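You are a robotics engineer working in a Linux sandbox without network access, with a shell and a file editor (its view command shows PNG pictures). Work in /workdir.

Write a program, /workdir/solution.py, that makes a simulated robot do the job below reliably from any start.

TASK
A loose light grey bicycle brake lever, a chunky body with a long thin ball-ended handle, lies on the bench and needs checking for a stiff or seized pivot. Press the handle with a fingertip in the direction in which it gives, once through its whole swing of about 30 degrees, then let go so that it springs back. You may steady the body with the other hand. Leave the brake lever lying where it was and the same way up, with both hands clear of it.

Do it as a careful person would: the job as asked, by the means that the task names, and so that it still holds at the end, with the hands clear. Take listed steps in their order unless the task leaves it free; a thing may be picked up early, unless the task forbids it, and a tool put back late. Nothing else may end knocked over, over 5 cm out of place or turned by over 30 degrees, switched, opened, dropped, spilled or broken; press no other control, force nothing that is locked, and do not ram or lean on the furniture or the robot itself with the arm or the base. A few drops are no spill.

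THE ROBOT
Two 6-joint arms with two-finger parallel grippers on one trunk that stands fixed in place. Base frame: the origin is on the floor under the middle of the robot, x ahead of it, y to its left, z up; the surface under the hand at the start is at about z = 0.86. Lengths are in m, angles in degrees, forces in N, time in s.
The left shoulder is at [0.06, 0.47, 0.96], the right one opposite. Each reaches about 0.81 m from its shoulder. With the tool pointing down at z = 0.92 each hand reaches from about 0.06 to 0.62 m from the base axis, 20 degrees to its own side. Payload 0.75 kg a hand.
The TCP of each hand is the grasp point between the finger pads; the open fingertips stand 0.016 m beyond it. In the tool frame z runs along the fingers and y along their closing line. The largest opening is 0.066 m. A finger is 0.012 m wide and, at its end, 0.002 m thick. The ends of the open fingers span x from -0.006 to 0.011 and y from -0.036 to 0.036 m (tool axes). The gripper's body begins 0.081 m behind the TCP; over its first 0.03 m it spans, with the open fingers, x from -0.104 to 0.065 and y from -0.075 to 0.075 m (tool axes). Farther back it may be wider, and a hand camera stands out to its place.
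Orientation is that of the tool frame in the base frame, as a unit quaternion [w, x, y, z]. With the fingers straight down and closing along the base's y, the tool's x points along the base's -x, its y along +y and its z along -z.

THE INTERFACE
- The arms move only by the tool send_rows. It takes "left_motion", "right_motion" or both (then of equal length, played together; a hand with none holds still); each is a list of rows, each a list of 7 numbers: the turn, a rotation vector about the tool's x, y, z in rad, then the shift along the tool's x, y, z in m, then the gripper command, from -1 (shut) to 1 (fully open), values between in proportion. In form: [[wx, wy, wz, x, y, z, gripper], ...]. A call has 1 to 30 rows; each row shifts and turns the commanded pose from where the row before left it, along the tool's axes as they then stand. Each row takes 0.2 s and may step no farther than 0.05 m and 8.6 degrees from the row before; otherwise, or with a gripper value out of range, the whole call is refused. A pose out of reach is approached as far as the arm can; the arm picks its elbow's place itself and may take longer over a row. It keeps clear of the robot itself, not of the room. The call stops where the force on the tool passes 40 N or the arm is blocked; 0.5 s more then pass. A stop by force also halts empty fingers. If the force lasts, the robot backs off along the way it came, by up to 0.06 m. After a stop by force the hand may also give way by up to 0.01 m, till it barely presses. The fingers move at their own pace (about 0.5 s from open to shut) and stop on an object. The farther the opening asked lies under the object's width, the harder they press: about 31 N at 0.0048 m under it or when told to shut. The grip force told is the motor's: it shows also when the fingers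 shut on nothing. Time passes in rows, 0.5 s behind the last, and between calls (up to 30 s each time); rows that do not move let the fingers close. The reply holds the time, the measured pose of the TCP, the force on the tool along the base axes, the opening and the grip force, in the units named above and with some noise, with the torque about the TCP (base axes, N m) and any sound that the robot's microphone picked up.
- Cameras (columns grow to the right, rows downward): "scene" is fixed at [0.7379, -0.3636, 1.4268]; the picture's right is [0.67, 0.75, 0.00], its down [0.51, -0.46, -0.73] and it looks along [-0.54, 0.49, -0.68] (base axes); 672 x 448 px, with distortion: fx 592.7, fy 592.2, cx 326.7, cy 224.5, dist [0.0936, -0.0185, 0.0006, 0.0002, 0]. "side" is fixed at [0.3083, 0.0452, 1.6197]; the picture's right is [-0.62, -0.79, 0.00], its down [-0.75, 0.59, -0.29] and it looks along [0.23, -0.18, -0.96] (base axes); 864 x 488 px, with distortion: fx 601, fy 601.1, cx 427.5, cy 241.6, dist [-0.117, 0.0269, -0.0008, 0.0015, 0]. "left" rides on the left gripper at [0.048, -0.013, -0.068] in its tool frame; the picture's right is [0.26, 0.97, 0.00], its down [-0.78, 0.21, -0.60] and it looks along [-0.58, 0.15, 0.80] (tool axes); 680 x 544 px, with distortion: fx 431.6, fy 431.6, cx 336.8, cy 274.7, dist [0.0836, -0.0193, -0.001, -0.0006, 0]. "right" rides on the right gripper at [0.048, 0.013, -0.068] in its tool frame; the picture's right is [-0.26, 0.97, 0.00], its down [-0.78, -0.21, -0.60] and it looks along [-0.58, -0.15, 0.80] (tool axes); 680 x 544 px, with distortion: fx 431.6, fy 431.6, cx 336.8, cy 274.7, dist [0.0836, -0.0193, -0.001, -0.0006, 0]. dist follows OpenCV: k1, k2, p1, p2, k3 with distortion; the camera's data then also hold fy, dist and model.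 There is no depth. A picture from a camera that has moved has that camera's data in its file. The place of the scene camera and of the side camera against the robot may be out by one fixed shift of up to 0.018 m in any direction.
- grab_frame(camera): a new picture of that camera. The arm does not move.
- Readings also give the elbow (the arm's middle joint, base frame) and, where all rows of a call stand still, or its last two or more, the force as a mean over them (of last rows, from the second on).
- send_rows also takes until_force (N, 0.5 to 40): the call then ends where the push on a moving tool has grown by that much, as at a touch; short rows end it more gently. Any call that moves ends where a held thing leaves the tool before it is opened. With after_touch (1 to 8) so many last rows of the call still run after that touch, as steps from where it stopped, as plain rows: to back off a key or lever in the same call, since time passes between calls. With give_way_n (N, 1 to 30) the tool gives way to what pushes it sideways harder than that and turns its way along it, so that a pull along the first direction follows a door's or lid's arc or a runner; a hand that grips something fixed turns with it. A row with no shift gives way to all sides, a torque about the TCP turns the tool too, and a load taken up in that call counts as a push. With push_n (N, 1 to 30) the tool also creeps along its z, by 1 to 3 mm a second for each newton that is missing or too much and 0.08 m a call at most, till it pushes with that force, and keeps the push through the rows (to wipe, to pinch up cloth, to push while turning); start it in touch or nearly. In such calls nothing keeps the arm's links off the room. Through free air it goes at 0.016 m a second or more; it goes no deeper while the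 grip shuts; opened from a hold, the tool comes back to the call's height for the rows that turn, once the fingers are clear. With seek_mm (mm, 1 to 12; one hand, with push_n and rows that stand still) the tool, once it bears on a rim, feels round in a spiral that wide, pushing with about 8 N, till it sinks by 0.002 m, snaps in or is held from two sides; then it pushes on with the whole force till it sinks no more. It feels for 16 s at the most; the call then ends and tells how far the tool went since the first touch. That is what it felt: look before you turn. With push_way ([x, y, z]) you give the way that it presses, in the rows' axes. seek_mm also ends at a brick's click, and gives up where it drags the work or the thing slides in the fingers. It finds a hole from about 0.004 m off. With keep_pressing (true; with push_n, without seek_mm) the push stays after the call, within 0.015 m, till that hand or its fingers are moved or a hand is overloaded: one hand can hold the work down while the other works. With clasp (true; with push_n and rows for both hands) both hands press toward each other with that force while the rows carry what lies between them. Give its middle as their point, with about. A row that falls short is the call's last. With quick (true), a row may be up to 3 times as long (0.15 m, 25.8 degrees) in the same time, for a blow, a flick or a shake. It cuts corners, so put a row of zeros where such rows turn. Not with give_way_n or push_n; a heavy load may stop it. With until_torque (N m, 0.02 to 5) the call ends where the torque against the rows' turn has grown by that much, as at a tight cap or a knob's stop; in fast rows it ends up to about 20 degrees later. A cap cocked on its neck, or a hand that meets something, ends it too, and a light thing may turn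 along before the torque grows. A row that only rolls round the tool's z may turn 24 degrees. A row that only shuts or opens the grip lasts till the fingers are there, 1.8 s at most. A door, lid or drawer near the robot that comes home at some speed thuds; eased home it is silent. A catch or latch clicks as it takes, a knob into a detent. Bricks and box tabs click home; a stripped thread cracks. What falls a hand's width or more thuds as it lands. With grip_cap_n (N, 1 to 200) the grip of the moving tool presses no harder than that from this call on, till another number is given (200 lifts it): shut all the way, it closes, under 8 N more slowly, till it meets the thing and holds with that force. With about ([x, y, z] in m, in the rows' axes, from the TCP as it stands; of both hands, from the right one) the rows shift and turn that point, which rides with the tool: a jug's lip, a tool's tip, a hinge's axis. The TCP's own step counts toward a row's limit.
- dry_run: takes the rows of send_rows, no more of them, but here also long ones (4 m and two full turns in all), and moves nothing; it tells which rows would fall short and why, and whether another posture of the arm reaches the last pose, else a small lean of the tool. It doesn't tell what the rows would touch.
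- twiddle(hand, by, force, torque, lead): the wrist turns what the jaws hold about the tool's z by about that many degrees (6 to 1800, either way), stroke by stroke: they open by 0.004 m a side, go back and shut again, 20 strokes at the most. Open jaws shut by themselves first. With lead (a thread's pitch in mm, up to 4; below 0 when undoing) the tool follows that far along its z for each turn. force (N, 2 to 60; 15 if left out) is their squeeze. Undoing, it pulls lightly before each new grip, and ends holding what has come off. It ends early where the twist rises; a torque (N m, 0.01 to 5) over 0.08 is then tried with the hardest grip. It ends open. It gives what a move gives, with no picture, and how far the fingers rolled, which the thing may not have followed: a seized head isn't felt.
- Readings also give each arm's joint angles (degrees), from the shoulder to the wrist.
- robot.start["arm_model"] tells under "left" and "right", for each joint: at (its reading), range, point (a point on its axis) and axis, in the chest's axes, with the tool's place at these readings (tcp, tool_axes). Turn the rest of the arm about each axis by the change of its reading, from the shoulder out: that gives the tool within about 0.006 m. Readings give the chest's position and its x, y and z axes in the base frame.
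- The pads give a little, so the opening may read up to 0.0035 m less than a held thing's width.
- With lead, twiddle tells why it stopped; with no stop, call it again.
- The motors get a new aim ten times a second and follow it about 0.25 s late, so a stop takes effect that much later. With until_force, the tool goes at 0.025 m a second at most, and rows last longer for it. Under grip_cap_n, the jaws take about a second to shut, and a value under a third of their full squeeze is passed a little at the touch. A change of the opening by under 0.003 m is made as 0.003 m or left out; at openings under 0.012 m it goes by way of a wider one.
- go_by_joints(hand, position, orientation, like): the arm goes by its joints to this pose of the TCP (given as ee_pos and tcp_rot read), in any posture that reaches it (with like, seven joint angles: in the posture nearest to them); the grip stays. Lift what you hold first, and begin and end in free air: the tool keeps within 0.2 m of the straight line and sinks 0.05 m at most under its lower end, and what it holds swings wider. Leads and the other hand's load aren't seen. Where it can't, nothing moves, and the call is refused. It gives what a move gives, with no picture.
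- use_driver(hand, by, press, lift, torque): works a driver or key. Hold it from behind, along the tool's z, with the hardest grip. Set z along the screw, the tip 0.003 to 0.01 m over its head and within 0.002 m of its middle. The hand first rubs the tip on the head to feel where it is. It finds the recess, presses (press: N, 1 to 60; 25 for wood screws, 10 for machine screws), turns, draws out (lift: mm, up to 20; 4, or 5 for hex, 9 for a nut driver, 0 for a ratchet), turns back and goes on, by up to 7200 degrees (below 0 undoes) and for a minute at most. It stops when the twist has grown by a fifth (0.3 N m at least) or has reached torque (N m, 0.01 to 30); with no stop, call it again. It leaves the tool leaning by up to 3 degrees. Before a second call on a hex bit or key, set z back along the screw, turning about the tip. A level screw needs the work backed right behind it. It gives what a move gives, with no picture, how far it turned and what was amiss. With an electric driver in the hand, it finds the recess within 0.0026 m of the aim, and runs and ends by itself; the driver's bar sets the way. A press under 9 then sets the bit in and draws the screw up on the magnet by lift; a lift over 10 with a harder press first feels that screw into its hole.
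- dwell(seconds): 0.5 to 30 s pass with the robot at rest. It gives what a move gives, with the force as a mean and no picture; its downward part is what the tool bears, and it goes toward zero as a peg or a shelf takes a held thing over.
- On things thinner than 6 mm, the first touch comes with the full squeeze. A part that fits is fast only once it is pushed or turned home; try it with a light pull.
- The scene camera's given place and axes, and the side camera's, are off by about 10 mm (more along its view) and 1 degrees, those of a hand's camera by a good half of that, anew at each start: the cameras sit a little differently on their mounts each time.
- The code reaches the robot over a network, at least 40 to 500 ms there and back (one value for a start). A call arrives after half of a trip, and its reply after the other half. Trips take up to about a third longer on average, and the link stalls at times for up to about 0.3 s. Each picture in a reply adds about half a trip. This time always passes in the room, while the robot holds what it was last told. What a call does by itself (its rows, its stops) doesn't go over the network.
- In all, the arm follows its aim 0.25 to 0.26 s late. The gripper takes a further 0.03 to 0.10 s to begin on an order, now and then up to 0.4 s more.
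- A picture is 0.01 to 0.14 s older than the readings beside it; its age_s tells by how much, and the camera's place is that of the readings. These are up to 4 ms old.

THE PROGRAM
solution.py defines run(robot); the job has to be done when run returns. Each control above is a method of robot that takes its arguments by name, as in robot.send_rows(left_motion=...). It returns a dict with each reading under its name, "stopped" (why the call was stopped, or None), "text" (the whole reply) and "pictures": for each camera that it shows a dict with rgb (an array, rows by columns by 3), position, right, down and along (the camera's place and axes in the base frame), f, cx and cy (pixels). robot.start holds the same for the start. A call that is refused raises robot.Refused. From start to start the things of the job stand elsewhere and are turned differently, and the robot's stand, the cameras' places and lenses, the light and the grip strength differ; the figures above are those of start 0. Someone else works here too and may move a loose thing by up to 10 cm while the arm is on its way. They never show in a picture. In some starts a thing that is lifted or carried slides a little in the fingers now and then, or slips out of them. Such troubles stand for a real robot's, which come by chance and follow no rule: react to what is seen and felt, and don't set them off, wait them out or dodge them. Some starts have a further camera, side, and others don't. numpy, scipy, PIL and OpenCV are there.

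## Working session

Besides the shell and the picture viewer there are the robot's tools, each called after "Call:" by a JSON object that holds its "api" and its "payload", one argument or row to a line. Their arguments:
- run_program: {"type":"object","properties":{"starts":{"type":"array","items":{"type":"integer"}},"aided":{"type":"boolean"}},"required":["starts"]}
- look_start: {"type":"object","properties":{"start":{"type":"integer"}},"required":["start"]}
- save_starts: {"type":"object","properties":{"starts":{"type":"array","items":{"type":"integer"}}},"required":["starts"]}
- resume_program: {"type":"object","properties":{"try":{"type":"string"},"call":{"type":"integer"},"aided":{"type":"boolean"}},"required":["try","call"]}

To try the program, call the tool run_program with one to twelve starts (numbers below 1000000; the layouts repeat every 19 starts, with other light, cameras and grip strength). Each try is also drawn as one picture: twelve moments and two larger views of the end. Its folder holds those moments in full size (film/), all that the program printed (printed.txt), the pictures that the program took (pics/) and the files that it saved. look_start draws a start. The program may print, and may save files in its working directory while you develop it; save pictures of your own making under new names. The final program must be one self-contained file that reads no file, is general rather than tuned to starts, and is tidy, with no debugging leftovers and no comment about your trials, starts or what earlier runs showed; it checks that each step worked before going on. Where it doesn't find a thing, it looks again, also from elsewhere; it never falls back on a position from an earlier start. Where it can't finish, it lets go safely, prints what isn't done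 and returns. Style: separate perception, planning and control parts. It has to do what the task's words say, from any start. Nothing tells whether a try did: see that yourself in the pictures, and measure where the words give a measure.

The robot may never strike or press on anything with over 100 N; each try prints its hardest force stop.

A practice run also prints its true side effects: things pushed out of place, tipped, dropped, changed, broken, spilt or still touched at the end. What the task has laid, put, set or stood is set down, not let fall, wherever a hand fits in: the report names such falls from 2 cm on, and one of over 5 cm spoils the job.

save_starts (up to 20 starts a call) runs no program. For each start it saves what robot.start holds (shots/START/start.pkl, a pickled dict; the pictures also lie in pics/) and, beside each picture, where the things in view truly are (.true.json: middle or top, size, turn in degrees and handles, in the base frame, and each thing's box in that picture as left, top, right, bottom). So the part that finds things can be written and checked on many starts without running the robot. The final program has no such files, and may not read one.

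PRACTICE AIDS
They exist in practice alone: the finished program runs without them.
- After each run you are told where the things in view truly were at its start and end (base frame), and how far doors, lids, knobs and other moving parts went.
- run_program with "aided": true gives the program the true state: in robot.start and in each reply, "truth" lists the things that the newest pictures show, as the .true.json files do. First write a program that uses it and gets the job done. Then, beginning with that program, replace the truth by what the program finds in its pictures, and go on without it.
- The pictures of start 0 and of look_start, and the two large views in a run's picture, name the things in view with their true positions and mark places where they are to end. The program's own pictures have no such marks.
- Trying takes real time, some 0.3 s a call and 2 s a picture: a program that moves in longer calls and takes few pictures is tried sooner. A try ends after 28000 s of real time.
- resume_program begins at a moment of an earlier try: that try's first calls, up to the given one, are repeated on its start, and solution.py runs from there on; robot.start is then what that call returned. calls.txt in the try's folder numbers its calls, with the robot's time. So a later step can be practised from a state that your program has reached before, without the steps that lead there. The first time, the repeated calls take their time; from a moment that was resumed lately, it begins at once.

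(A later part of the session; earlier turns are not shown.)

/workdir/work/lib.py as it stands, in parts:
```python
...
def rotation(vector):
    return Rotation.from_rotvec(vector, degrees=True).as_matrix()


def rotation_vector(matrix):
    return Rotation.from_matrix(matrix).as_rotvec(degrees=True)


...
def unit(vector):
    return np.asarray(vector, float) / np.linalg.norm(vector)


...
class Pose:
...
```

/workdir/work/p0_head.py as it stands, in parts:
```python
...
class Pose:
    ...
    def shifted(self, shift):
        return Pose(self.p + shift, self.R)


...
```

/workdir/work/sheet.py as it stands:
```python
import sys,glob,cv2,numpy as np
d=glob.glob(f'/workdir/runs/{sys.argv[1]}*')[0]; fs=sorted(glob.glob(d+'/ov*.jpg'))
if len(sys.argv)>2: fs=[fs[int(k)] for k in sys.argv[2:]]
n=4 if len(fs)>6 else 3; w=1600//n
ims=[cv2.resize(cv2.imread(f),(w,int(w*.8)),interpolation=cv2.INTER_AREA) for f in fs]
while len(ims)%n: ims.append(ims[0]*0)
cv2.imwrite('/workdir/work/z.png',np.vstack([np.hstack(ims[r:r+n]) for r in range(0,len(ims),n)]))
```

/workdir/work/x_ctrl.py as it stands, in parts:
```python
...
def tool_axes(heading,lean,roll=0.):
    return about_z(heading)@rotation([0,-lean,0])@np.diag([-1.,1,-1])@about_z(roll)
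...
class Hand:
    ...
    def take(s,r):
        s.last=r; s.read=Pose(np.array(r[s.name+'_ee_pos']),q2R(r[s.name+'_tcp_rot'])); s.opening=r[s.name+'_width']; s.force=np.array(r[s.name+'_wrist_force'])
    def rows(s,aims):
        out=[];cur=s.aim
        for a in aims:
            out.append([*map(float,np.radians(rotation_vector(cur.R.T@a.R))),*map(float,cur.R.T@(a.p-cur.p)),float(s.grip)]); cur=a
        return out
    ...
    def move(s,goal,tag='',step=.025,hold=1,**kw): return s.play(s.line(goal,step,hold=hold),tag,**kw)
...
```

View /workdir/start0/pics/000_scene.png

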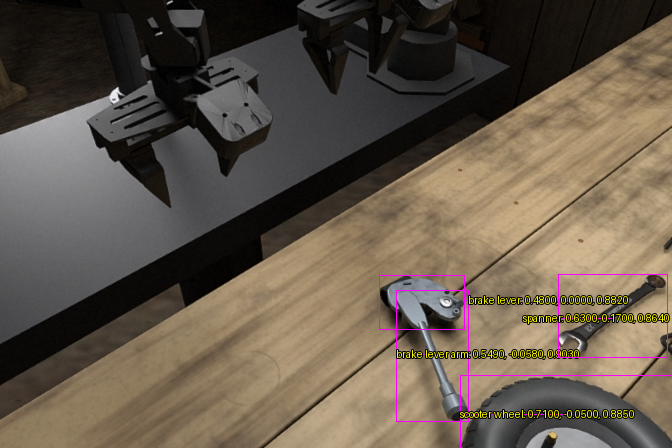

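View /workdir/runs/005_start18/ov02.jpg

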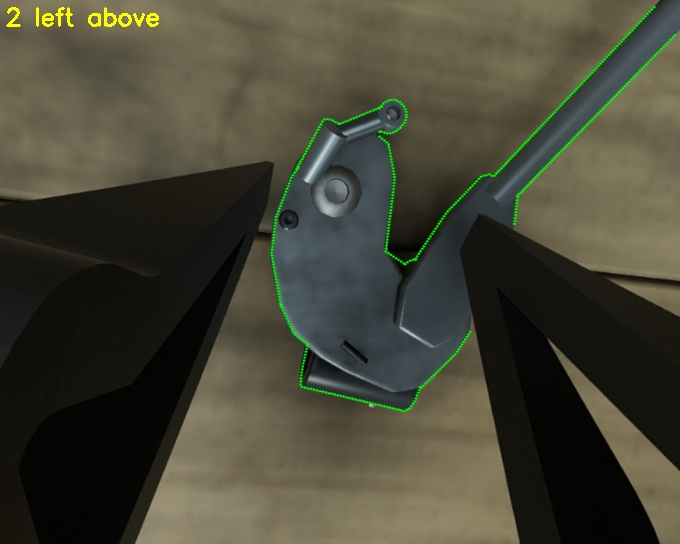

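```bash
cd /workdir; cut -c1-230 runs/005_start18/printed.txt | head -50; python -c "
import pickle
m,h=pickle.load(open('runs/005_start18/hist.pkl','rb'))
import pprint; pprint.pprint(m)
"
```

```text
t6.5 left  read [ 299.6  248.7 1047.8] lag [-0.4 -1.3 -2.2] [0.3 0.5 0.2] wd 0.365 F [  5.9 -12.6   5.3] w 65.9 0.1  
t9.1 right view read [ 410.7    1.5 1024.7] lag [ 0.1 -4.1  0.7] [-0.3  0.2 -0. ] wd 0.563 F [-13.7 -20.6  -6.9] w 65.9 0.2  
   look right  [433.3  24.2 852. ] yaw -4.1 sw -0.0+-0.0 skew [ 2.1  0.1 -1.1] q 0.98 0.85 n354 local [-20.9 -24.3 172.7] truth (-0.0, [0.43, 0.05, 0.882], -90.0, 0)
t12.2 right park read [ 474.3 -133.7 1002.5] lag [  1.7   3.8 -13.4] [-0.8  1.3  0. ] wd 0.511 F [15.2 12.9  3. ] w 65.9 0.1  
t15.6 left view read [ 411.1   53.7 1002.8] lag [0.6 3.1 4.2] [-0.1 -0.2  0.5] wd 0.526 F [-9.9 16.7 -4.2] w 65.9 0.1  
   look left  [432.3  40.2 853.2] yaw 1.6 sw 0.0+-0.0 skew [ 1.6 -3.7 -1.1] q 0.94 0.99 n355 local [-20.8  14.1 149.6] truth (-0.0, [0.43, 0.05, 0.882], -90.0, 0)
t19.1 left above read [441.1  73.4 932.1] lag [-0.3 -0.5  9.4] [-0.2 -0.4  0.2] wd 0.505 F [-0.5 -2.7  6.5] w 46.1 0.2  
   look left above [435.6  39.4 854.5] yaw 1.8 sw 0.0+-0.0 skew [ 2.1 -4.6 -1.4] q 0.92 0.95 n456 local [ 6.5 33.8 77.6] truth (-0.0, [0.43, 0.05, 0.882], -90.0, 0)
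t20.4 left above read [443.9  77.4 923.6] lag [-1.5  0.6  4.9] [-0.  -0.2  0.4] wd 0.507 F [-9.4 11.6  0.2] w 46.1 0.0  
   look left above [435.9  39.1 854.8] yaw 1.7 sw 0.0+-0.0 skew [ 2.2 -4.8 -1.3] q 0.90 0.92 n419 local [ 9.2 38.1 68.8] truth (-0.0, [0.43, 0.05, 0.882], -90.0, 0)
t21.6 left above read [445.7  76.2 926.5] lag [-1.3  0.8  3. ] [-0.2  0.2  0.1] wd 0.510 F [-10.9  13.9  -2.8] w 46.1 0.0  
   look left above [435.7  38.9 854.5] yaw 1.7 sw 0.0+-0.0 skew [ 2.5 -4.9 -1.3] q 0.91 0.91 n429 local [11.1 37.  72. ] truth (-0.0, [0.43, 0.05, 0.882], -90.0, 0)
t23.5 left down read [452.2  73.1 901. ] lag [ 5.6 -1.9 20.8] [-1.8 -1.6  0.6] wd 0.498 F [ 2.2 -1.6 11.1] w 46.1 0.4  
   look left down [441.1  36.5 857.5] yaw 1.9 sw 0.0+-0.0 skew [ -1.9 -10.1  -1.4] q 0.85 0.91 n438 local [12.3 36.2 43.5] truth (-0.0, [0.432, 0.048, 0.884], -90.0, 7)
t24.9 left down read [451.8  70.1 903.2] lag [ 6.9 -5.2 37.8] [-3.1 -3.4  0.5] wd 0.524 F [-12.9  14.5  17.7] w 45.4 0.0  
   look left down [439.8  34.1 858.1] yaw 1.6 sw 0.0+-0.0 skew [ -2.4 -10.6  -1.1] q 0.87 0.88 n419 local [13.  35.7 45.1] truth (-0.0, [0.433, 0.048, 0.885], -90.0, 8)
t26.2 left down read [453.3  68.1 903.3] lag [10.8 -8.  54.4] [-4.5 -4.4  0.6] wd 0.529 F [-15.7  17.9  24.5] w 45.4 0.1  
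   look left down [441.6  32.3 858.9] yaw 1.0 sw 0.0+-0.0 skew [ -4.2 -12.8  -0.5] q 0.86 0.88 n420 local [12.3 35.6 44.4] truth (-0.0, [0.434, 0.047, 0.885], -92.0, 10)
t27.6 left down read [457.3  66.2 902.4] lag [ 16.4 -10.9  69.3] [-6.  -6.3  1.3] wd 0.538 F [-16.   19.6  29.5] w 45.8 0.1  
   look left down [445.2  29.2 860. ] yaw 0.6 sw 0.0+-0.0 skew [ -7.9 -18.4   0. ] q 0.85 0.87 n425 local [12.4 36.9 42.4] truth (-0.0, [0.437, 0.046, 0.887], -93.0, 17)
t28.7 left shut read [461.9  71.3 902. ] lag [21.  -5.8 68.9] [-4.9 -6.6  0.4] wd 0.538 F [-1.1  2.5 -0.4] w 24.3 0.0 stopped in row 1 (left hand): the force on the tool passed its limit at 40 N (the readings are from after the st
   look left held [442.8  19.8 858.8] yaw 3.1 sw 0.0+-0.0 skew [ -6.4 -20.   -1. ] q 0.77 0.48 n228 local [21.8 50.4 43.2] truth (-0.0, [0.433, 0.036, 0.887], -89.0, 17)
t32.1 right above read [515.  -43.9 946.8] lag [ 0.6 -0.6 -8.2] [-0.3  1.  -0.3] wd 0.568 F [-21.4 -19.2  -5.2] w 40.0 0.1  ['stops so far: 1, the hardest at 40 N']
   look right above [438.1  22.2 832.9] yaw -4.5 sw -0.0+-0.0 skew [ 1.2 -1.1 -0.5] q 0.00 0.76 n202 local [ 81.8 -59.8 113.9] truth (-0.0, [0.433, 0.036, 0.887], -89.0, 17)
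t33.6 right above read [517.5 -39.4 924.3] lag [-2.4  2.  -6.4] [-0.5  0.8 -0. ] wd 0.569 F [-13.5 -11.2   1.1] w 40.0 0.1  ['stops so far: 1, the hardest at 40 N']
   look right above [434.6  24.5 831.1] yaw -3.8 sw -0.0+-0.0 skew [-0.8 -4.1 -1.2] q 0.00 0.81 n251 local [ 87.  -58.3  93.2] truth (-0.0, [0.432, 0.036, 0.887], -89.0, 16)
t35.8 right down read [520.4 -36.4 879.4] lag [0.2 4.2 2.2] [ 0.2  0.4 -0.4] wd 0.561 F [-3.8 -3.   8.8] w 40.3 1.6  ['stops so far: 1, the hardest at 40 N']
   look right down [433.3  24.9 828.5] yaw -3.2 sw -0.0+-0.0 skew [ -4.4 -10.9  -1.8] q 0.00 0.83 n416 local [ 90.4 -56.3  50.9] truth (-0.0, [0.432, 0.036, 0.887], -89.0, 16)
t37.2 right down read [521.7 -37.9 878.6] lag [ 4.8  3.8 12.7] [ 0.9 -1.1 -1. ] wd 0.568 F [-17.3 -15.    8.7] w 39.4 0.0  ['stops so far: 1, the hardest at 40 N']
   look right down [441.   18.4 827.5] yaw -2.6 sw -0.0+-0.0 skew [ -7.  -15.2  -2.4] q 0.00 0.88 n406 local [ 83.1 -52.7  51.1] truth (-0.0, [0.432, 0.036, 0.887], -89.0, 16)
t38.6 right down read [523.3 -38.8 878.4] lag [ 2.6  7.9 23.9] [ 2.2 -0.9 -0.6] wd 0.579 F [-21.  -14.   14.1] w 39.0 0.0  ['stops so far: 1, the hardest at 40 N']
   look right down [440.5  18.5 826.9] yaw -2.4 sw -0.0+-0.0 skew [ -7.8 -15.3  -2.5] q 0.00 0.88 n400 local [ 85.1 -53.8  51.5] truth (-0.0, [0.432, 0.036, 0.887], -89.0, 16)
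t39.8 right preload read [523.  -38.9 878.3] lag [ 2.3  7.8 11.8] [ 2.1 -0.7 -0.4] wd 0.581 F [-16.5  -9.6   7.6] w 38.4 0.0  ['stops so far: 1, the hardest at 40 N']
t41.1 right push1 read [521.7 -39.6 878.4] lag [ 2.7 11.1 11.9] [ 2.1 -0.6 -0. ] wd 0.577 F [-20.1 -14.3  -3.5] w 40.0 0.2 stopped in row 4 (right hand): the force on the tool passed its limit at 40 N (the readings are from after 
   look left swing [442.5  20.1 858.8] yaw 3.3 sw 2.0+-0.4 skew [ -6.7 -19.5  -1. ] q 0.73 0.82 n251 local [22.3 50.  43.2] truth (-0.0, [0.432, 0.036, 0.887], -89.0, 16)
t42.9 right push2 read [520.2 -41.5 878.3] lag [0.7 5.2 0. ] [ 0.4 -0.1 -0.1] wd 0.576 F [26.3 20.7  3.5] w 39.0 0.0  ['stops so far: 2, the hardest at 40 N']
   look left swing [442.4  19.9 859.1] yaw 3.4 sw 2.1+-0.4 skew [ -6.9 -19.2  -0.9] q 0.75 0.74 n249 local [22.5 50.1 42.9] truth (-0.0, [0.432, 0.036, 0.887], -89.0, 16)
t44.8 right push3 read [515.3 -48.6 878.4] lag [-1.5  7.1  0.1] [ 0.6 -0.2  0. ] wd 0.569 F [24.6 19.7  3.5] w 39.0 0.0  ['stops so far: 2, the hardest at 40 N']
   look left swing [442.4  19.9 859.1] yaw 3.4 sw 1.9+-0.4 skew [ -6.9 -19.1  -0.9] q 0.76 0.74 n252 local [22.5 50.1 42.9] truth (-0.0, [0.432, 0.036, 0.887], -89.0, 16)
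t46.4 right push4 read [513.3 -52.4 878.4] lag [-3.5  8.9  0.2] [ 0.7 -0.   0.2] wd 0.565 F [23.4 20.3  4.2] w 39.0 0.0  ['stops so far: 2, the hardest at 40 N']
   look left swing [442.2  19.9 859.4] yaw 2.3 sw 1.9+-0.4 skew [ -7.3 -19.3  -0.6] q 0.79 0.68 n253 local [21.8 50.5 42.6] truth (-0.0, [0.432, 0.037, 0.887], -91.0, 16)
t48.0 right push5 read [511.6 -57.4 878.8] lag [-4.9  9.3  0.7] [0.7 0.1 0.3] wd 0.562 F [21.8 19.6  3.2] w 39.0 0.0  ['stops so far: 2, the hardest at 40 N']
   look left swing [441.6  20.1 859.6] yaw 0.6 sw 1.4+-0.4 skew [ -7.7 -19.4  -0. ] q 0.81 0.58 n246 local [20.8 50.9 42.4] truth (-0.0, [0.432, 0.037, 0.887], -93.0, 17)
t49.5 right push6 read [510.6 -60.6 878.6] lag [-4.9 10.1  1. ] [0.8 0.  0.3] wd 0.559 F [21.  19.9  4.1] w 39.0 0.1  ['stops so far: 2, the hardest at 40 N']
   look left swing [441.4  20.1 859.7] yaw -0.6 sw 1.8+-0.4 skew [ -8.5 -19.7   0.4] q 0.81 0.57 n241 local [20.  51.5 42.3] truth (-0.0, [0.432, 0.038, 0.887], -95.0, 17)
t51.1 right push7 read [509.  -65.3 878.7] lag [-3.8  9.5  1.4] [ 1.  -0.1  0.3] wd 0.555 F [21.3 19.5  3.9] w 39.0 0.1  ['stops so far: 2, the hardest at 40 N']
   look left swing [440.7  20.3 860. ] yaw -2.3 sw 1.4+-0.4 skew [ -8.9 -19.3   1. ] q 0.78 0.52 n233 local [19.1 51.9 42. ] truth (-0.0, [0.432, 0.038, 0.887], -97.0, 17)
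t52.6 right push8 read [506.7 -69.4 878.9] lag [-2.3  8.1  2. ] [ 0.9 -0.3  0.2] wd 0.550 F [22.1 19.1  4.6] w 39.0 0.1  ['stops so far: 2, the hardest at 40 N']
   look left swing [440.   20.4 860.1] yaw -4.0 sw 1.4+-0.5 skew [ -9.3 -19.1   1.6] q 0.79 0.45 n226 local [18.3 52.3 41.9] truth (-0.0, [0.431, 0.039, 0.887], -99.0, 17)
t54.2 right push9 read [504.4 -73.2 878.9] lag [-0.2  6.1  2.6] [ 0.8 -0.5 -0.1] wd 0.545 F [22.  17.3  3.5] w 39.0 0.1  ['stops so far: 2, the hardest at 40 N']
{'left': {'at': [51.76, 16.16, 0.0, 77.09, 0.01, 87.43, 51.67],
          'axis': [[0.0, 0.0, -1.0],
                   [0.7855, 0.6189, 0.0],
                   [0.0, 0.0, 0.0],
                   [0.7855, 0.6189, 0.0],
                   [-0.6179, 0.7842, 0.0567],
                   [0.7855, 0.6189, -0.0002],
                   [0.0076, -0.0092, 0.9999]],
          'point': [[0.06, 0.47, -0.048],
                    [0.06, 0.47, 0.0],
                    [0.06, 0.47, 0.0],
                    [0.1471, 0.3595, 0.2716],
                    [0.2707, 0.2026, 0.2602],
                    [0.3324, 0.1242, 0.2546],
                    [0.3317, 0.1252, 0.1498]],
          'range': [[-175.0, 175.0],
                    [-104.0, 70.0],
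                    [0.0, 0.0],
                    [2.0, 178.0],
                    [-175.0, 175.0],
                    [-105.0, 126.0],
                    [-175.0, 175.0]],
          'slides': [False, False, False, False, False, False, False],
          'tcp': [0.331, 0.1261, 0.0548],
          'tool_axes': [[-1.0, 0.0009, 0.0068],
                        [0.0009, 1.0, 0.0092],
                        [-0.0068, 0.0092, -0.9999]]},
 'right': {'at': [41.61, 11.61, 0.0, 83.58, -0.01, 85.56, 41.57],
           'axis': [[0.0, 0.0, 1.0],
                    [-0.6641, 0.7476, 0.0],
                    [0.0, 0.0, 0.0],
                    [-0.6641, 0.7476, 0.0],
                    [0.7446, 0.6614, -0.0904],
                    [-0.6641, 0.7476, -0.0001],
                    [-0.0097, -0.0088, -0.9999]],
           'point': [[0.06, -0.47, -0.0481],
                     [0.06, -0.47, 0.0],
                     [0.06, -0.47, 0.0],
                     [0.1487, -0.3912, 0.2819],
                     [0.2976, -0.2589, 0.2638],
                     [0.3721, -0.1928, 0.2548],
                     [0.3711, -0.1937, 0.15]],
           'range': [[-175.0, 175.0],
                     [-104.0, 70.0],
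                     [0.0, 0.0],
                     [2.0, 178.0],
                     [-175.0, 175.0],
                     [-105.0, 126.0],
                     [-175.0, 175.0]],
           'slides': [False, False, False, False, False, False, False],
           'tcp': [0.3702, -0.1945, 0.055],
           'tool_axes': [[-1.0, 0.0001, 0.0089],
                         [0.0, 1.0, -0.0088],
                         [-0.0089, -0.0088, -0.9999]]}}
```

```bash
cd /workdir/work; python sheet.py 005 0 1 10 11 12 13; cat ../shots/0/pics/000_scene.true.json | head -c 3000
```

```text
{"time_s": 0.0, "things": [{"name": "brake lever arm", "centre": [0.549, -0.058, 0.903], "moves": "turns", "axis": [0.0, 0.0, -1.0], "pivot": [0.484, -0.021, 0.889], "now": -0.0, "shut_open": [0.0, 30.0], "box": [396, 290, 468, 421]}, {"name": "brake lever", "centre": [0.48, 0.0, 0.882], "size": [0.067, 0.1, 0.046], "yaw": -90.0, "tilt": 0, "foot_top_z": [0.859, 0.905], "box": [379, 275, 464, 329]}, {"name": "sanding block", "centre": [0.64, -0.28, 0.875], "size": [0.11, 0.062, 0.03], "yaw": -170.0, "tilt": 0, "foot_top_z": [0.86, 0.89]}, {"name": "spanner", "centre": [0.63, 0.17, 0.864], "size": [0.174, 0.03, 0.009], "yaw": -96.0, "tilt": 1, "foot_top_z": [0.858, 0.869], "handles": [[0.629, 0.169, 0.864]], "box": [558, 274, 667, 357]}, {"name": "right bench drawer", "centre": [0.524, -0.3, 0.723], "handles": [[0.29, -0.3, 0.745]], "moves": "slides", "axis": [-1.0, 0.0, 0.0], "now": 0.0, "shut_open": [0.0, 0.34]}, {"name": "scooter wheel", "centre": [0.71, -0.05, 0.885], "size": [0.224, 0.224, 0.071], "yaw": -180.0, "tilt": 0, "foot_top_z": [0.85, 0.92], "box": [460, 375, 677, 458]}]}
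```

View /workdir/work/z.png

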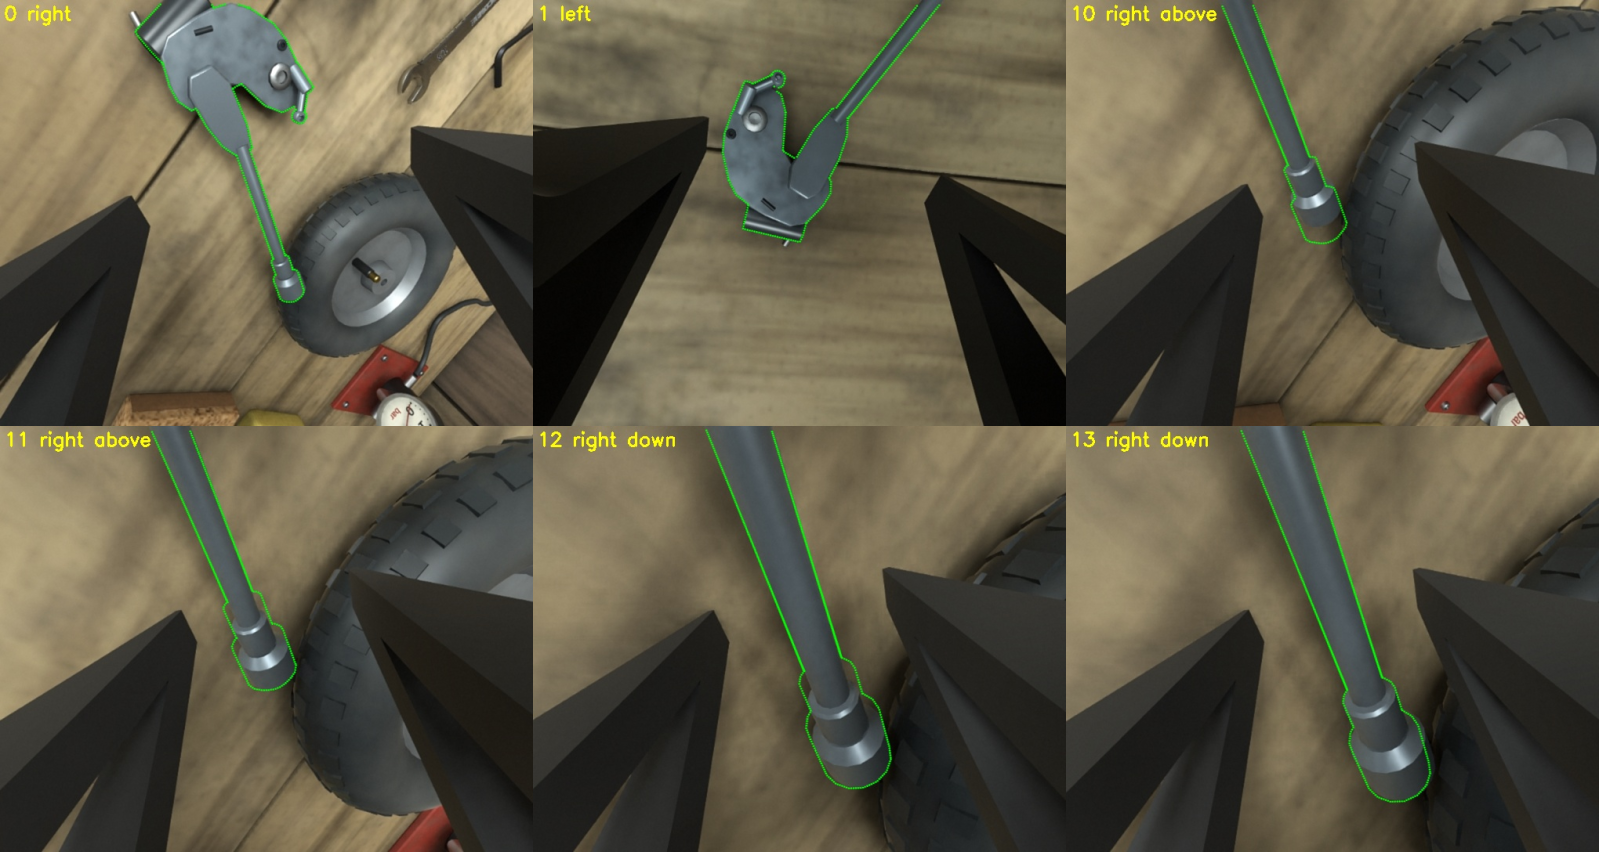

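View /workdir/runs/005_start18/film.png

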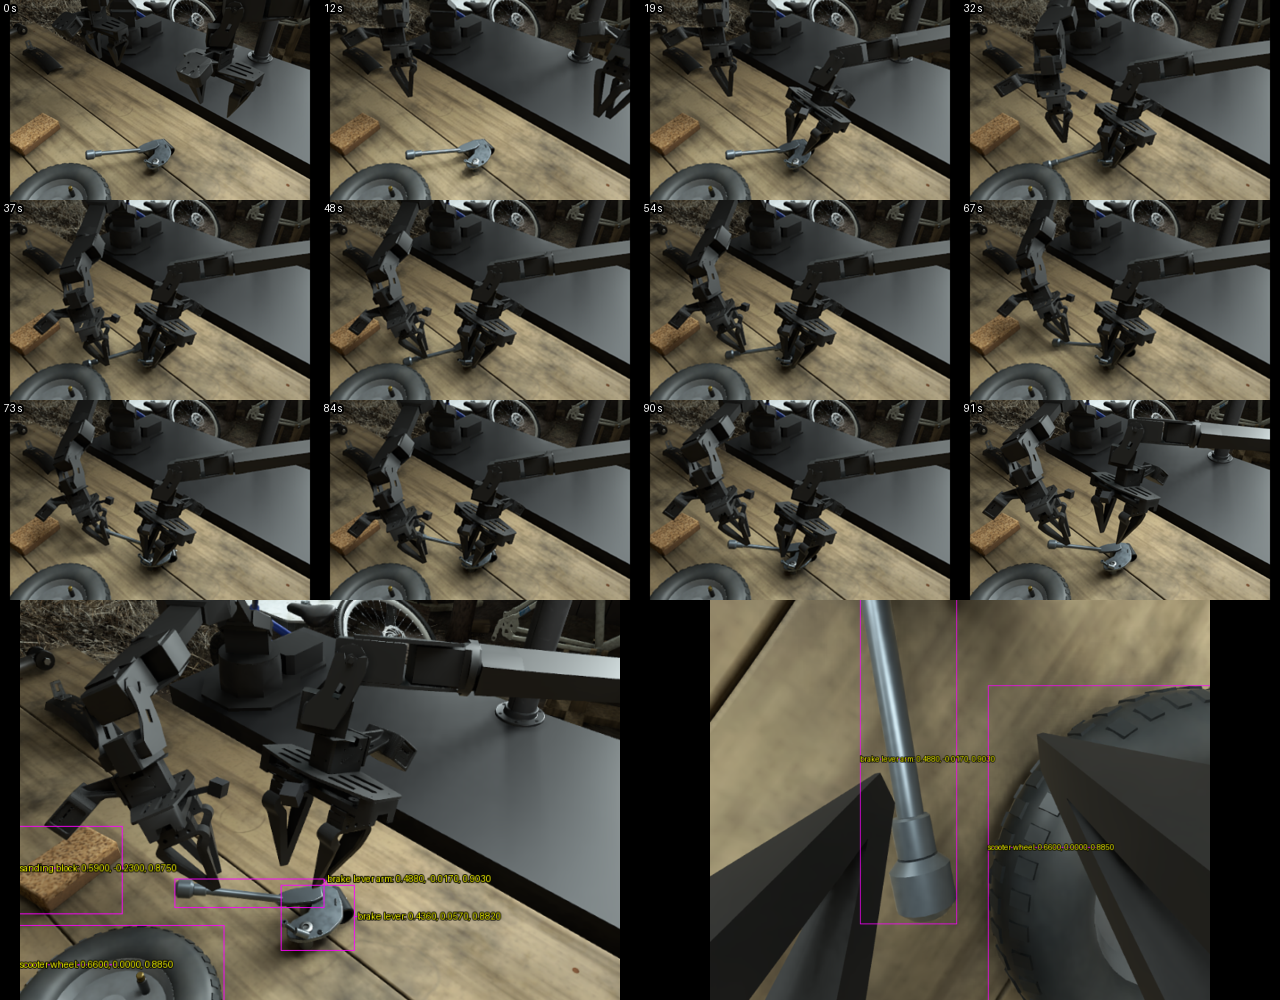

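```bash
cd /workdir/work; ls ../runs/003_start4/pics | grep png | head -40; python -c "
import glob,cv2,numpy as np
fs=sorted(glob.glob('../runs/003_start4/pics/*.png'))
fs=[f for f in fs if 'left' in f or 'right' in f]
ims=[cv2.putText(cv2.resize(cv2.imread(f),(340,272),interpolation=cv2.INTER_AREA),f[-14:],(5,20),0,.5,(0,255,255)) for f in fs]
while len(ims)%6: ims.append(ims[0]*0)
cv2.imwrite('z.png',np.vstack([np.hstack(ims[r:r+6]) for r in range(0,len(ims),6)]))"
```

```text
000_left.png
000_right.png
000_scene.png
000_side.png
003_left.png
006_left.png
008_left.png
010_left.png
013_left.png
015_left.png
018_left.png
020_left.png
023_left.png
025_left.png
028_left.png
030_left.png
033_left.png
034_scene.png
038_right.png
040_right.png
042_right.png
045_right.png
047_right.png
050_right.png
052_right.png
055_right.png
057_right.png
060_right.png
062_right.png
065_right.png
066_scene.png
068_scene.png
069_side.png
```

View /workdir/work/z.png

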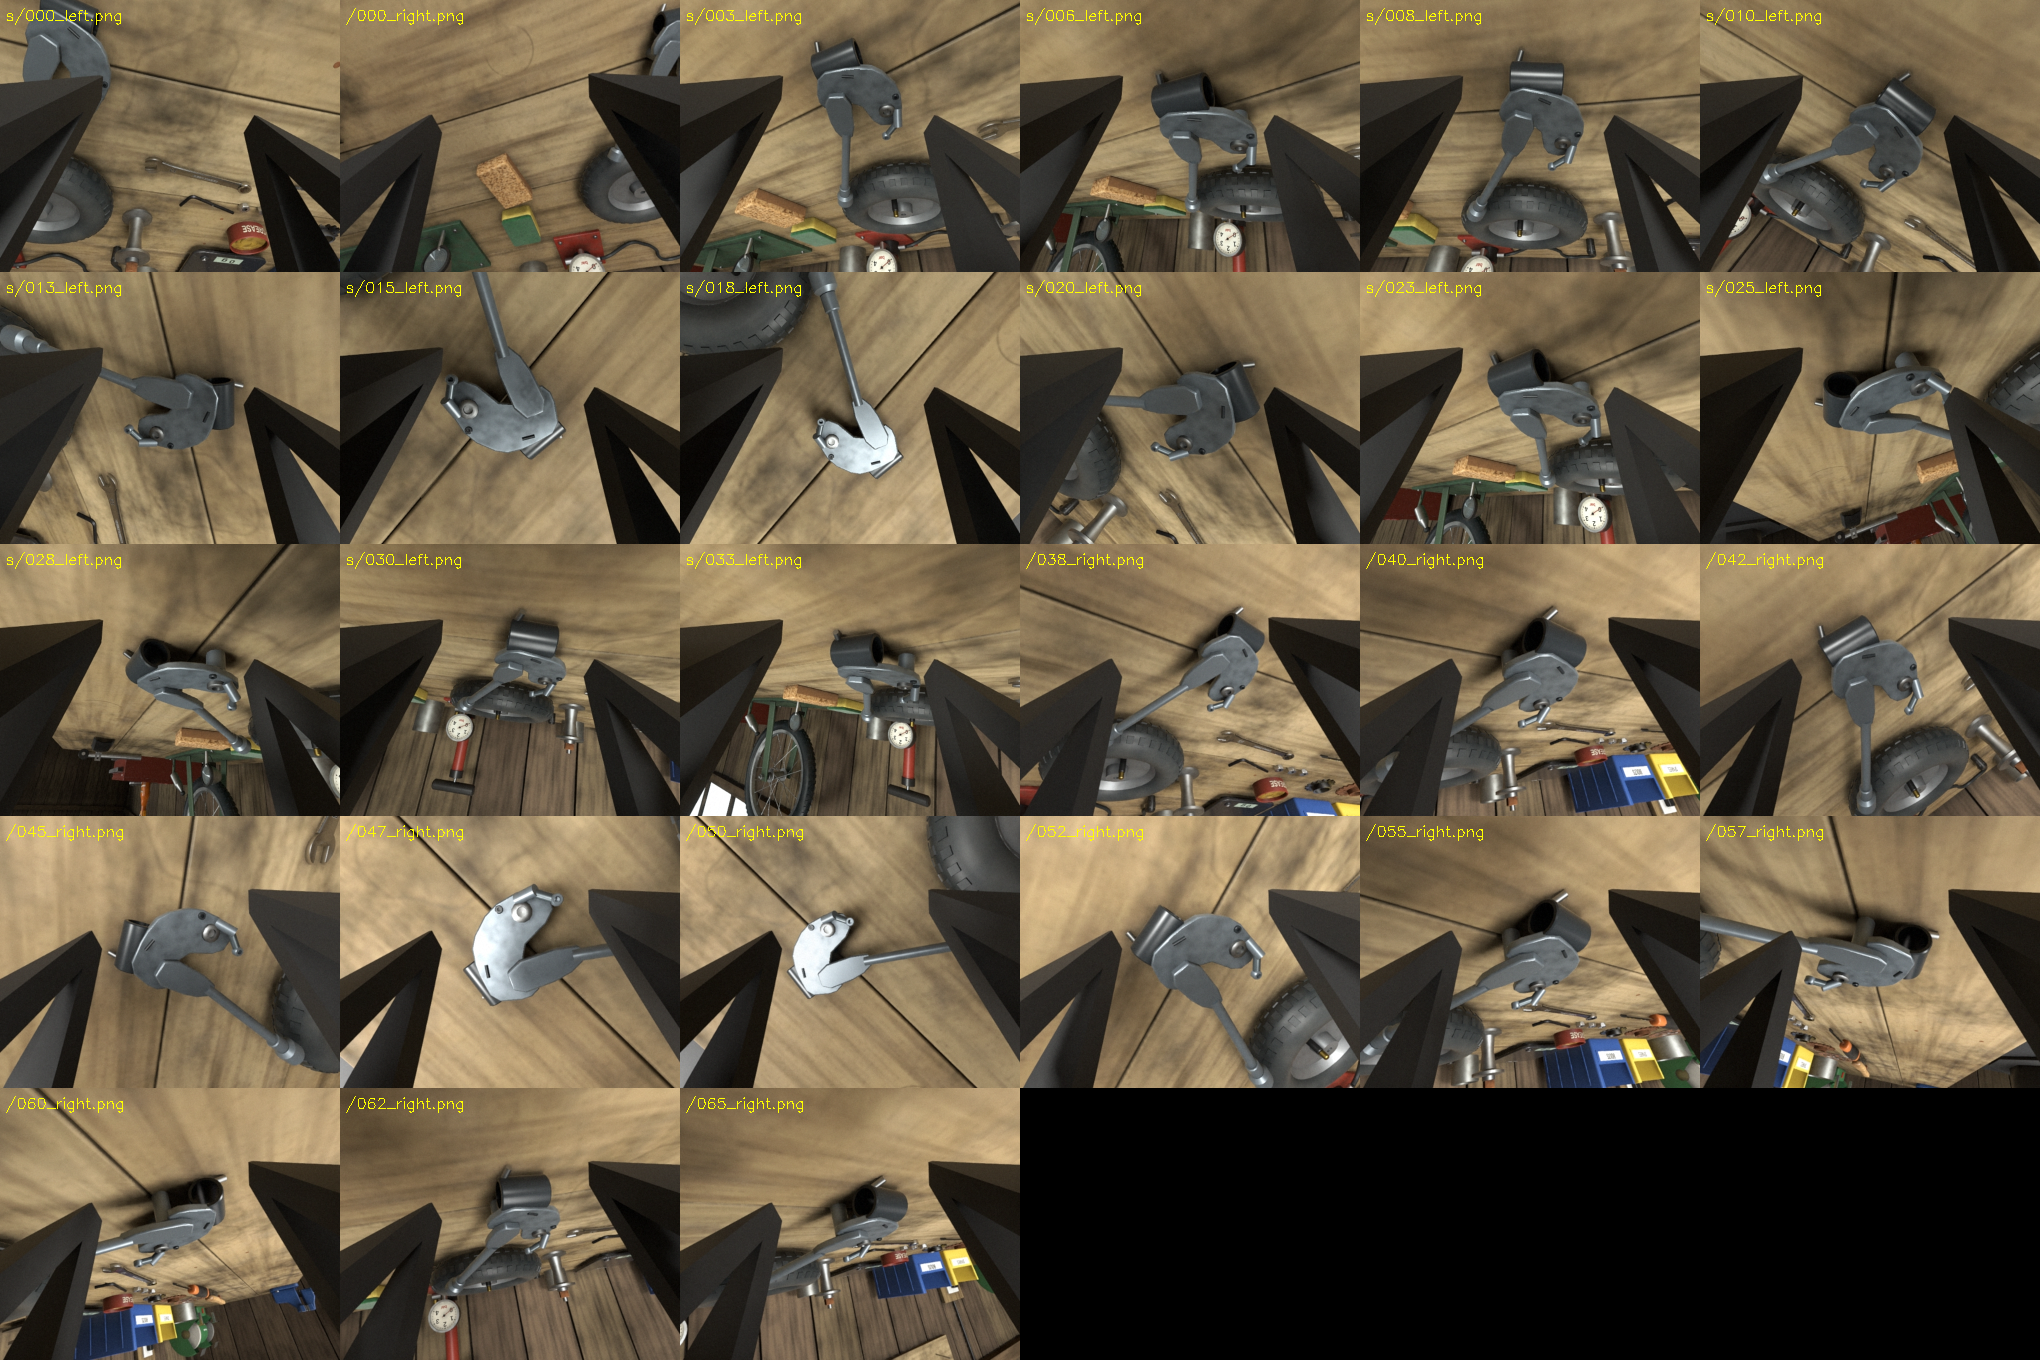

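```bash
cd /workdir/work; cat > jp.py <<'E'
import pickle,sys,glob,numpy as np
from lib import *
np.set_printoptions(precision=2, suppress=True, linewidth=220)
J6=[0,1,3,4,5,6]
def fk(m,q):
    R=np.eye(3);p=np.zeros(3);ax=[];pt=[]
    for j in J6:
        a=R@unit(m['axis'][j]); c=R@np.array(m['point'][j])+p
        ax.append(a);pt.append(c)
        T=rotation(a*(q[j]-m['at'][j])); R=T@R; p=T@(p-c)+c
    tcp=R@np.array(m['tcp'])+p
    J=np.array([[*(np.cross(a,tcp-c)*np.pi/180),*a] for a,c in zip(ax,pt)]).T
    return Pose(tcp+[0,0,.96],R@np.array(m['tool_axes']).T),J
if __name__=='__main__':
  for f in sys.argv[1:]:
    M,H=pickle.load(open(glob.glob(f'../runs/{f}*/hist.pkl')[0],'rb'))
    last={n:np.array(M[n]['at']) for n in M}
    for n,tag,ap,aR,rp,rR,q,F in H:
        q=np.array(q); P,J=fk(M[n],q)
        lag=np.linalg.solve(J,[*(rp-ap),*rotation_vector(rR@aR.T)])
        print(f'{n[0]} {tag:8}','dq',(q-last[n])[J6].round(1),'lag',lag,'fk',((P.p-rp)*1e3).round(1),rotation_vector(P.R@rR.T).round(1))
        last[n]=q
E
python jp.py 005
```

```text
l          dq [  4.7 -35.1  39.8 -25.4 -22.2 -82.8] lag [ 0.14  0.55 -0.21  0.17  0.28  0.23] fk [-0.1  0.3 -0.3] [ 0.   0.  -0.1]
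r view     dq [ 11.4  19.3 -28.2   1.3 -16.5  45.3] lag [-0.27 -0.54  0.67  0.06  0.22 -0.27] fk [-0.4  0.4 -0. ] [-0.  0.  0.]
r park     dq [-15.9 -10.1  19.9   4.6  -6.5 -14.7] lag [ 0.19  2.   -0.87  0.07  0.33  0.2 ] fk [-0.  -0.1 -0.2] [ 0.  0. -0.]
l view     dq [  1.9  43.9 -45.9  -0.7   2.  -88.5] lag [-0.16 -0.53  0.11 -0.14  0.41  0.22] fk [ 0.2 -0.2 -0. ] [-0. -0. -0.]
l above    dq [ -5.5   3.7   6.6   3.1 -10.5   0.2] lag [ 0.14 -0.67 -0.63 -0.02  0.94 -0.06] fk [ 0.5  0.1 -0.1] [ 0. -0. -0.]
l above    dq [-0.8  0.7  0.   1.3 -0.1 -0.2] lag [ 0.21 -0.56  0.04 -0.28  0.56  0.52] fk [ 0.1 -0.4  0.5] [-0.1  0.  -0.1]
l above    dq [-0.4  0.  -0.7  1.1  0.2 -1.5] lag [-0.03 -0.47  0.16  0.34  0.26 -0.16] fk [ 0.2 -0.   0.5] [-0.1 -0.   0.1]
l down     dq [ 0.   1.7  3.  -3.  -6.4  4.4] lag [-0.23 -1.63 -0.8  -0.37  0.18  0.52] fk [-0.3 -0.   0.3] [ 0.1  0.  -0.1]
l down     dq [-0.4  3.9 -9.   4.9 10.6 -6.7] lag [ 0.06 -3.22 -0.94 -0.97 -0.14  0.95] fk [0.3 0.  0.5] [-0.1 -0.   0.1]
l down     dq [-0.2  1.1 -2.2  1.1  1.9 -1.6] lag [-0.11 -4.29 -2.05 -0.75  0.22  0.66] fk [-0.1  0.1  0.2] [ 0. -0.  0.]
l down     dq [-0.3  2.2 -4.1  1.   3.4 -2.5] lag [-0.16 -5.18 -2.93 -1.41 -0.12  1.53] fk [-0.2 -0.5  0.3] [-0.1  0.  -0.1]
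l shut     dq [-0.4  0.2 -0.2 -0.9  0.4 -1.1] lag [-0.62 -5.05 -3.01 -2.07  0.13  0.26] fk [-0.1 -0.6  0.5] [-0. -0. -0.]
r above    dq [  5.   20.6 -23.6  -2.3   0.5   5.9] lag [-0.19  0.95 -0.39  0.37  0.37  0.11] fk [-0.   0.1  0.3] [ 0.1 -0.   0.1]
r above    dq [-0.1  2.7 -0.7  0.8 -1.1  0.3] lag [ 0.28  0.83 -0.52 -0.01  0.55  0.39] fk [ 0.3 -0.2 -0.4] [-0.1  0.   0. ]
r down     dq [-1.4  3.2  3.   5.8 -5.7 -4. ] lag [ 0.26  0.75 -1.85 -0.05  1.13  0.99] fk [ 0.1 -0.1 -0.6] [ 0. -0. -0.]
r down     dq [-2.5  2.2 -3.8  8.2  4.7 -4.5] lag [ 0.09 -0.33 -1.48 -0.35  0.06  1.25] fk [0.1 0.1 0.7] [0.1 0.  0.1]
r down     dq [-2.3  4.  -6.7  6.7  7.  -3.2] lag [ 0.16 -0.99 -1.99  0.98  0.59  1.01] fk [0.3 0.  0.1] [-0.   0.  -0.1]
r preload  dq [ 0.   0.4 -0.8  0.   0.8 -0.1] lag [ 0.14 -0.16 -1.31  1.26 -0.42  0.24] fk [0.1 0.3 0.1] [-0.   0.   0.2]
r push1    dq [ 0.  -0.6  1.1  0.2 -0.5 -0.5] lag [ 0.33  0.75 -3.08  1.21  0.44  0.44] fk [-0.   0.4  0.5] [ 0.1 -0.1 -0. ]
r push2    dq [-0.2 -1.1  2.3  0.6 -1.3 -0.9] lag [ 0.3   0.81 -1.41  0.17  0.07  0.44] fk [ 0.2 -0.   0.3] [ 0.  -0.1  0. ]
r push3    dq [-0.3 -2.5  4.8  0.7 -1.9 -1.6] lag [ 0.57  0.47 -0.73  0.29 -0.41  0.36] fk [-0.2  0.3  0.3] [0.1 0.  0.1]
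r push4    dq [-0.3 -1.   2.1  0.5 -0.7 -0.9] lag [ 0.76  0.36 -0.48  0.58 -0.52  0.27] fk [-0.3 -0.2 -0.5] [-0.   0.1 -0. ]
r push5    dq [-0.3 -1.   1.8  0.3 -0.6 -0.9] lag [ 0.86  0.22 -0.32  0.59 -0.39  0.28] fk [ 0.1  0.5 -0.3] [ 0.1 -0.1  0. ]
r push6    dq [-0.3 -0.8  1.5  0.3 -0.5 -0.7] lag [ 0.9   0.24 -0.38  0.67 -0.45  0.29] fk [ 0.2 -0.2  0.1] [ 0.1 -0.1  0. ]
r push7    dq [-0.3 -1.1  2.1  0.3 -0.9 -0.8] lag [ 0.79  0.15 -0.23  0.82 -0.67  0.04] fk [ 0.3 -0.1 -0. ] [-0.1 -0.   0. ]
r push8    dq [-0.2 -1.2  2.2  0.2 -1.  -0.6] lag [ 0.65  0.08 -0.25  0.67 -0.69 -0.05] fk [ 0.4 -0.3  0. ] [ 0.   0.  -0.1]
r push9    dq [-0.1 -1.1  2.   0.1 -0.9 -0.5] lag [ 0.43  0.02 -0.28  0.49 -0.71  0.04] fk [ 0.  -0.   0.2] [0. 0. 0.]
r push10   dq [ 0.  -1.   2.   0.2 -1.  -0.4] lag [ 0.12  0.04 -0.43  0.57 -0.63 -0.23] fk [-0.6  0.3 -0.6] [-0.1  0.1 -0.1]
r push11   dq [ 0.  -1.2  2.2  0.2 -1.2 -0.6] lag [-0.11 -0.17 -0.18  0.47 -0.9  -0.39] fk [-0.4  0.7 -0.4] [-0.   0.1  0.1]
r push12   dq [ 0.  -0.8  1.4  0.2 -0.8 -0.3] lag [-0.3   0.08 -0.82  0.3  -0.58 -0.23] fk [-0.   0.3  0.1] [ 0.1 -0.   0. ]
r push13   dq [ 0.1 -1.3  2.3  0.1 -0.9 -0.4] lag [-0.38 -0.02 -0.81  0.2  -0.54 -0.24] fk [-0.  -0.2  0.2] [0.  0.  0.1]
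r push14   dq [ 0.1 -1.   1.8  0.3 -1.  -0.4] lag [-0.43 -0.15 -0.75  0.22 -0.61 -0.31] fk [-0.2  0.3  0.4] [ 0.1 -0.  -0. ]
r push15   dq [ 0.1 -0.9  1.7  0.3 -0.9 -0.4] lag [-0.43 -0.24 -0.73  0.33 -0.82 -0.25] fk [-0.6  0.2  0.3] [-0.   0.   0.1]
r push16   dq [ 0.  -1.   1.8  0.4 -0.8 -0.7] lag [-0.43 -0.37 -0.68  0.47 -0.77 -0.52] fk [0.  0.2 0.5] [-0. -0. -0.]
r push17   dq [ 0.  -0.6  1.3  0.3 -0.8 -0.4] lag [-0.37 -0.35 -0.92  0.45 -0.91 -0.44] fk [-0.  -0.4 -0.5] [-0.1  0.1 -0.1]
r push18   dq [ 0.1 -1.2  2.1  0.5 -0.9 -0.7] lag [-0.35 -0.47 -0.95  0.48 -0.7  -0.37] fk [-0.1  0.2  0.1] [ 0.  -0.1 -0. ]
r back     dq [ 0.   0.7 -1.5 -0.7  1.5  0.9] lag [-0.13 -1.54  0.47  0.09 -0.27  0.06] fk [0.3 0.1 0.2] [ 0.1 -0.1 -0. ]
r back     dq [ 0.   3.2 -5.7 -0.8  2.5  1.5] lag [ 0.08 -1.6   0.49  0.27 -0.08  0.25] fk [ 0.2 -0.4 -0.2] [-0.1 -0.1  0. ]
r back     dq [ 0.   1.9 -3.5 -0.4  1.5  0.6] lag [ 0.29 -1.74  0.57  0.23 -0.06  0.23] fk [-0.1  0.4 -0.1] [ 0.  -0.   0.1]
r back     dq [-0.1  2.  -3.7 -0.4  1.5  1. ] lag [ 0.33 -1.76  0.51  0.19 -0.05  0.47] fk [0.2 0.1 0.3] [0.1 0.  0. ]
r back     dq [ 0.   1.9 -3.5 -0.6  1.4  0.9] lag [ 0.11 -1.75  0.35  0.2   0.17  0.34] fk [-0.1  0.2 -0.2] [-0.1 -0.1  0.1]
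r back     dq [ 0.   1.8 -3.4 -0.4  1.   1.1] lag [-0.26 -1.88  0.46  0.07 -0.01  0.21] fk [ 0.3 -0.1  0.2] [ 0.1  0.  -0. ]
r back     dq [ 0.5  1.8 -3.5 -0.8  1.   1.5] lag [-0.61 -2.05  0.66 -0.05 -0.26  0.09] fk [0.  0.4 0.5] [ 0.  -0.   0.1]
r back     dq [ 0.7  2.2 -4.  -0.7  1.2  1.7] lag [-0.75 -1.83  0.14 -0.22 -0.02  0.23] fk [-0.4  0.4 -0.3] [ 0.  -0.   0.1]
r back     dq [ 0.5  2.  -3.9 -0.6  1.4  1.5] lag [-0.85 -1.57 -0.46 -0.28  0.32  0.29] fk [-0.2 -0.1  0.1] [ 0.  -0.1  0. ]
r up       dq [  0.7   1.6 -15.5  -2.1  15.7   7.4] lag [-0.18  0.99  1.36  0.01 -0.68 -0.4 ] fk [-0.4 -0.1 -0.2] [-0.1 -0.  -0.1]
l open     dq [ 0.  -0.2 -0.1  0.   0.2  0.2] lag [ 0.08 -0.2  -0.26 -0.    0.34  0.19] fk [ 0.3  0.1 -0.4] [-0. -0. -0.]
l up       dq [  0.   -0.1 -16.1   1.3  17.3  -5.2] lag [ 0.07  1.51 -0.22 -0.03  0.33  0.32] fk [0.4 0.1 0.2] [0.1 0.  0. ]
```

```bash
cd /workdir/work; cat > x3.py <<'E'
def run(robot):
    rng=np.random.default_rng(1)
    L,R=Hand(robot,'left'),Hand(robot,'right')
    L.move(Pose(np.array([.3,.25,1.05]),tool_axes(-5,30,90)))
    homes={L:Pose(np.array([.44,.13,.99]),tool_axes(-9,40,180)),R:Pose(np.array([.52,-.1,1.0]),tool_axes(56,20,90))}
    for h in homes: h.move(homes[h],'home')
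    def both(goals,tag,n,hold):
        kw={}
        for h,g in goals.items():
            kw[h.name+'_motion']=h.rows([Pose(h.aim.p+(g.p-h.aim.p)*k/n,h.aim.R@rotation(rotation_vector(h.aim.R.T@g.R)*k/n)) for k in range(1,n+1)]+[g]*hold)
        r=robot.send_rows(**kw)
        for s,g in goals.items():
            s.take(r); s.aim=g
            HIST.append((s.name,tag,s.aim.p,s.aim.R,s.read.p,s.read.R,r[s.name+'_joint angles'],s.force))
        if r['stopped']: print(r['stopped'])
    for i in range(24):
        goals={h:Pose(g.p+rng.uniform(-.025,.025,3),rotation(rng.uniform(-4,4,3))@g.R) for h,g in homes.items()}
        both(goals,'big',int(rng.choice([2,4,8])),0)
        if i%3==0: both(goals,'wait',1,8)
        d={h:unit(rng.normal(size=3))*.003 for h in homes}
        if i%2==0:
            for k in range(5):
                both({h:h.aim.shifted(d[h]) for h in homes},'small',1,0)
    pickle.dump((robot.start['arm_model'],HIST),open('hist.pkl','wb'))
E
cat p0_head.py p1_perc.py x_ctrl.py x3.py > ../solution.py
```

```text
(no output)
```

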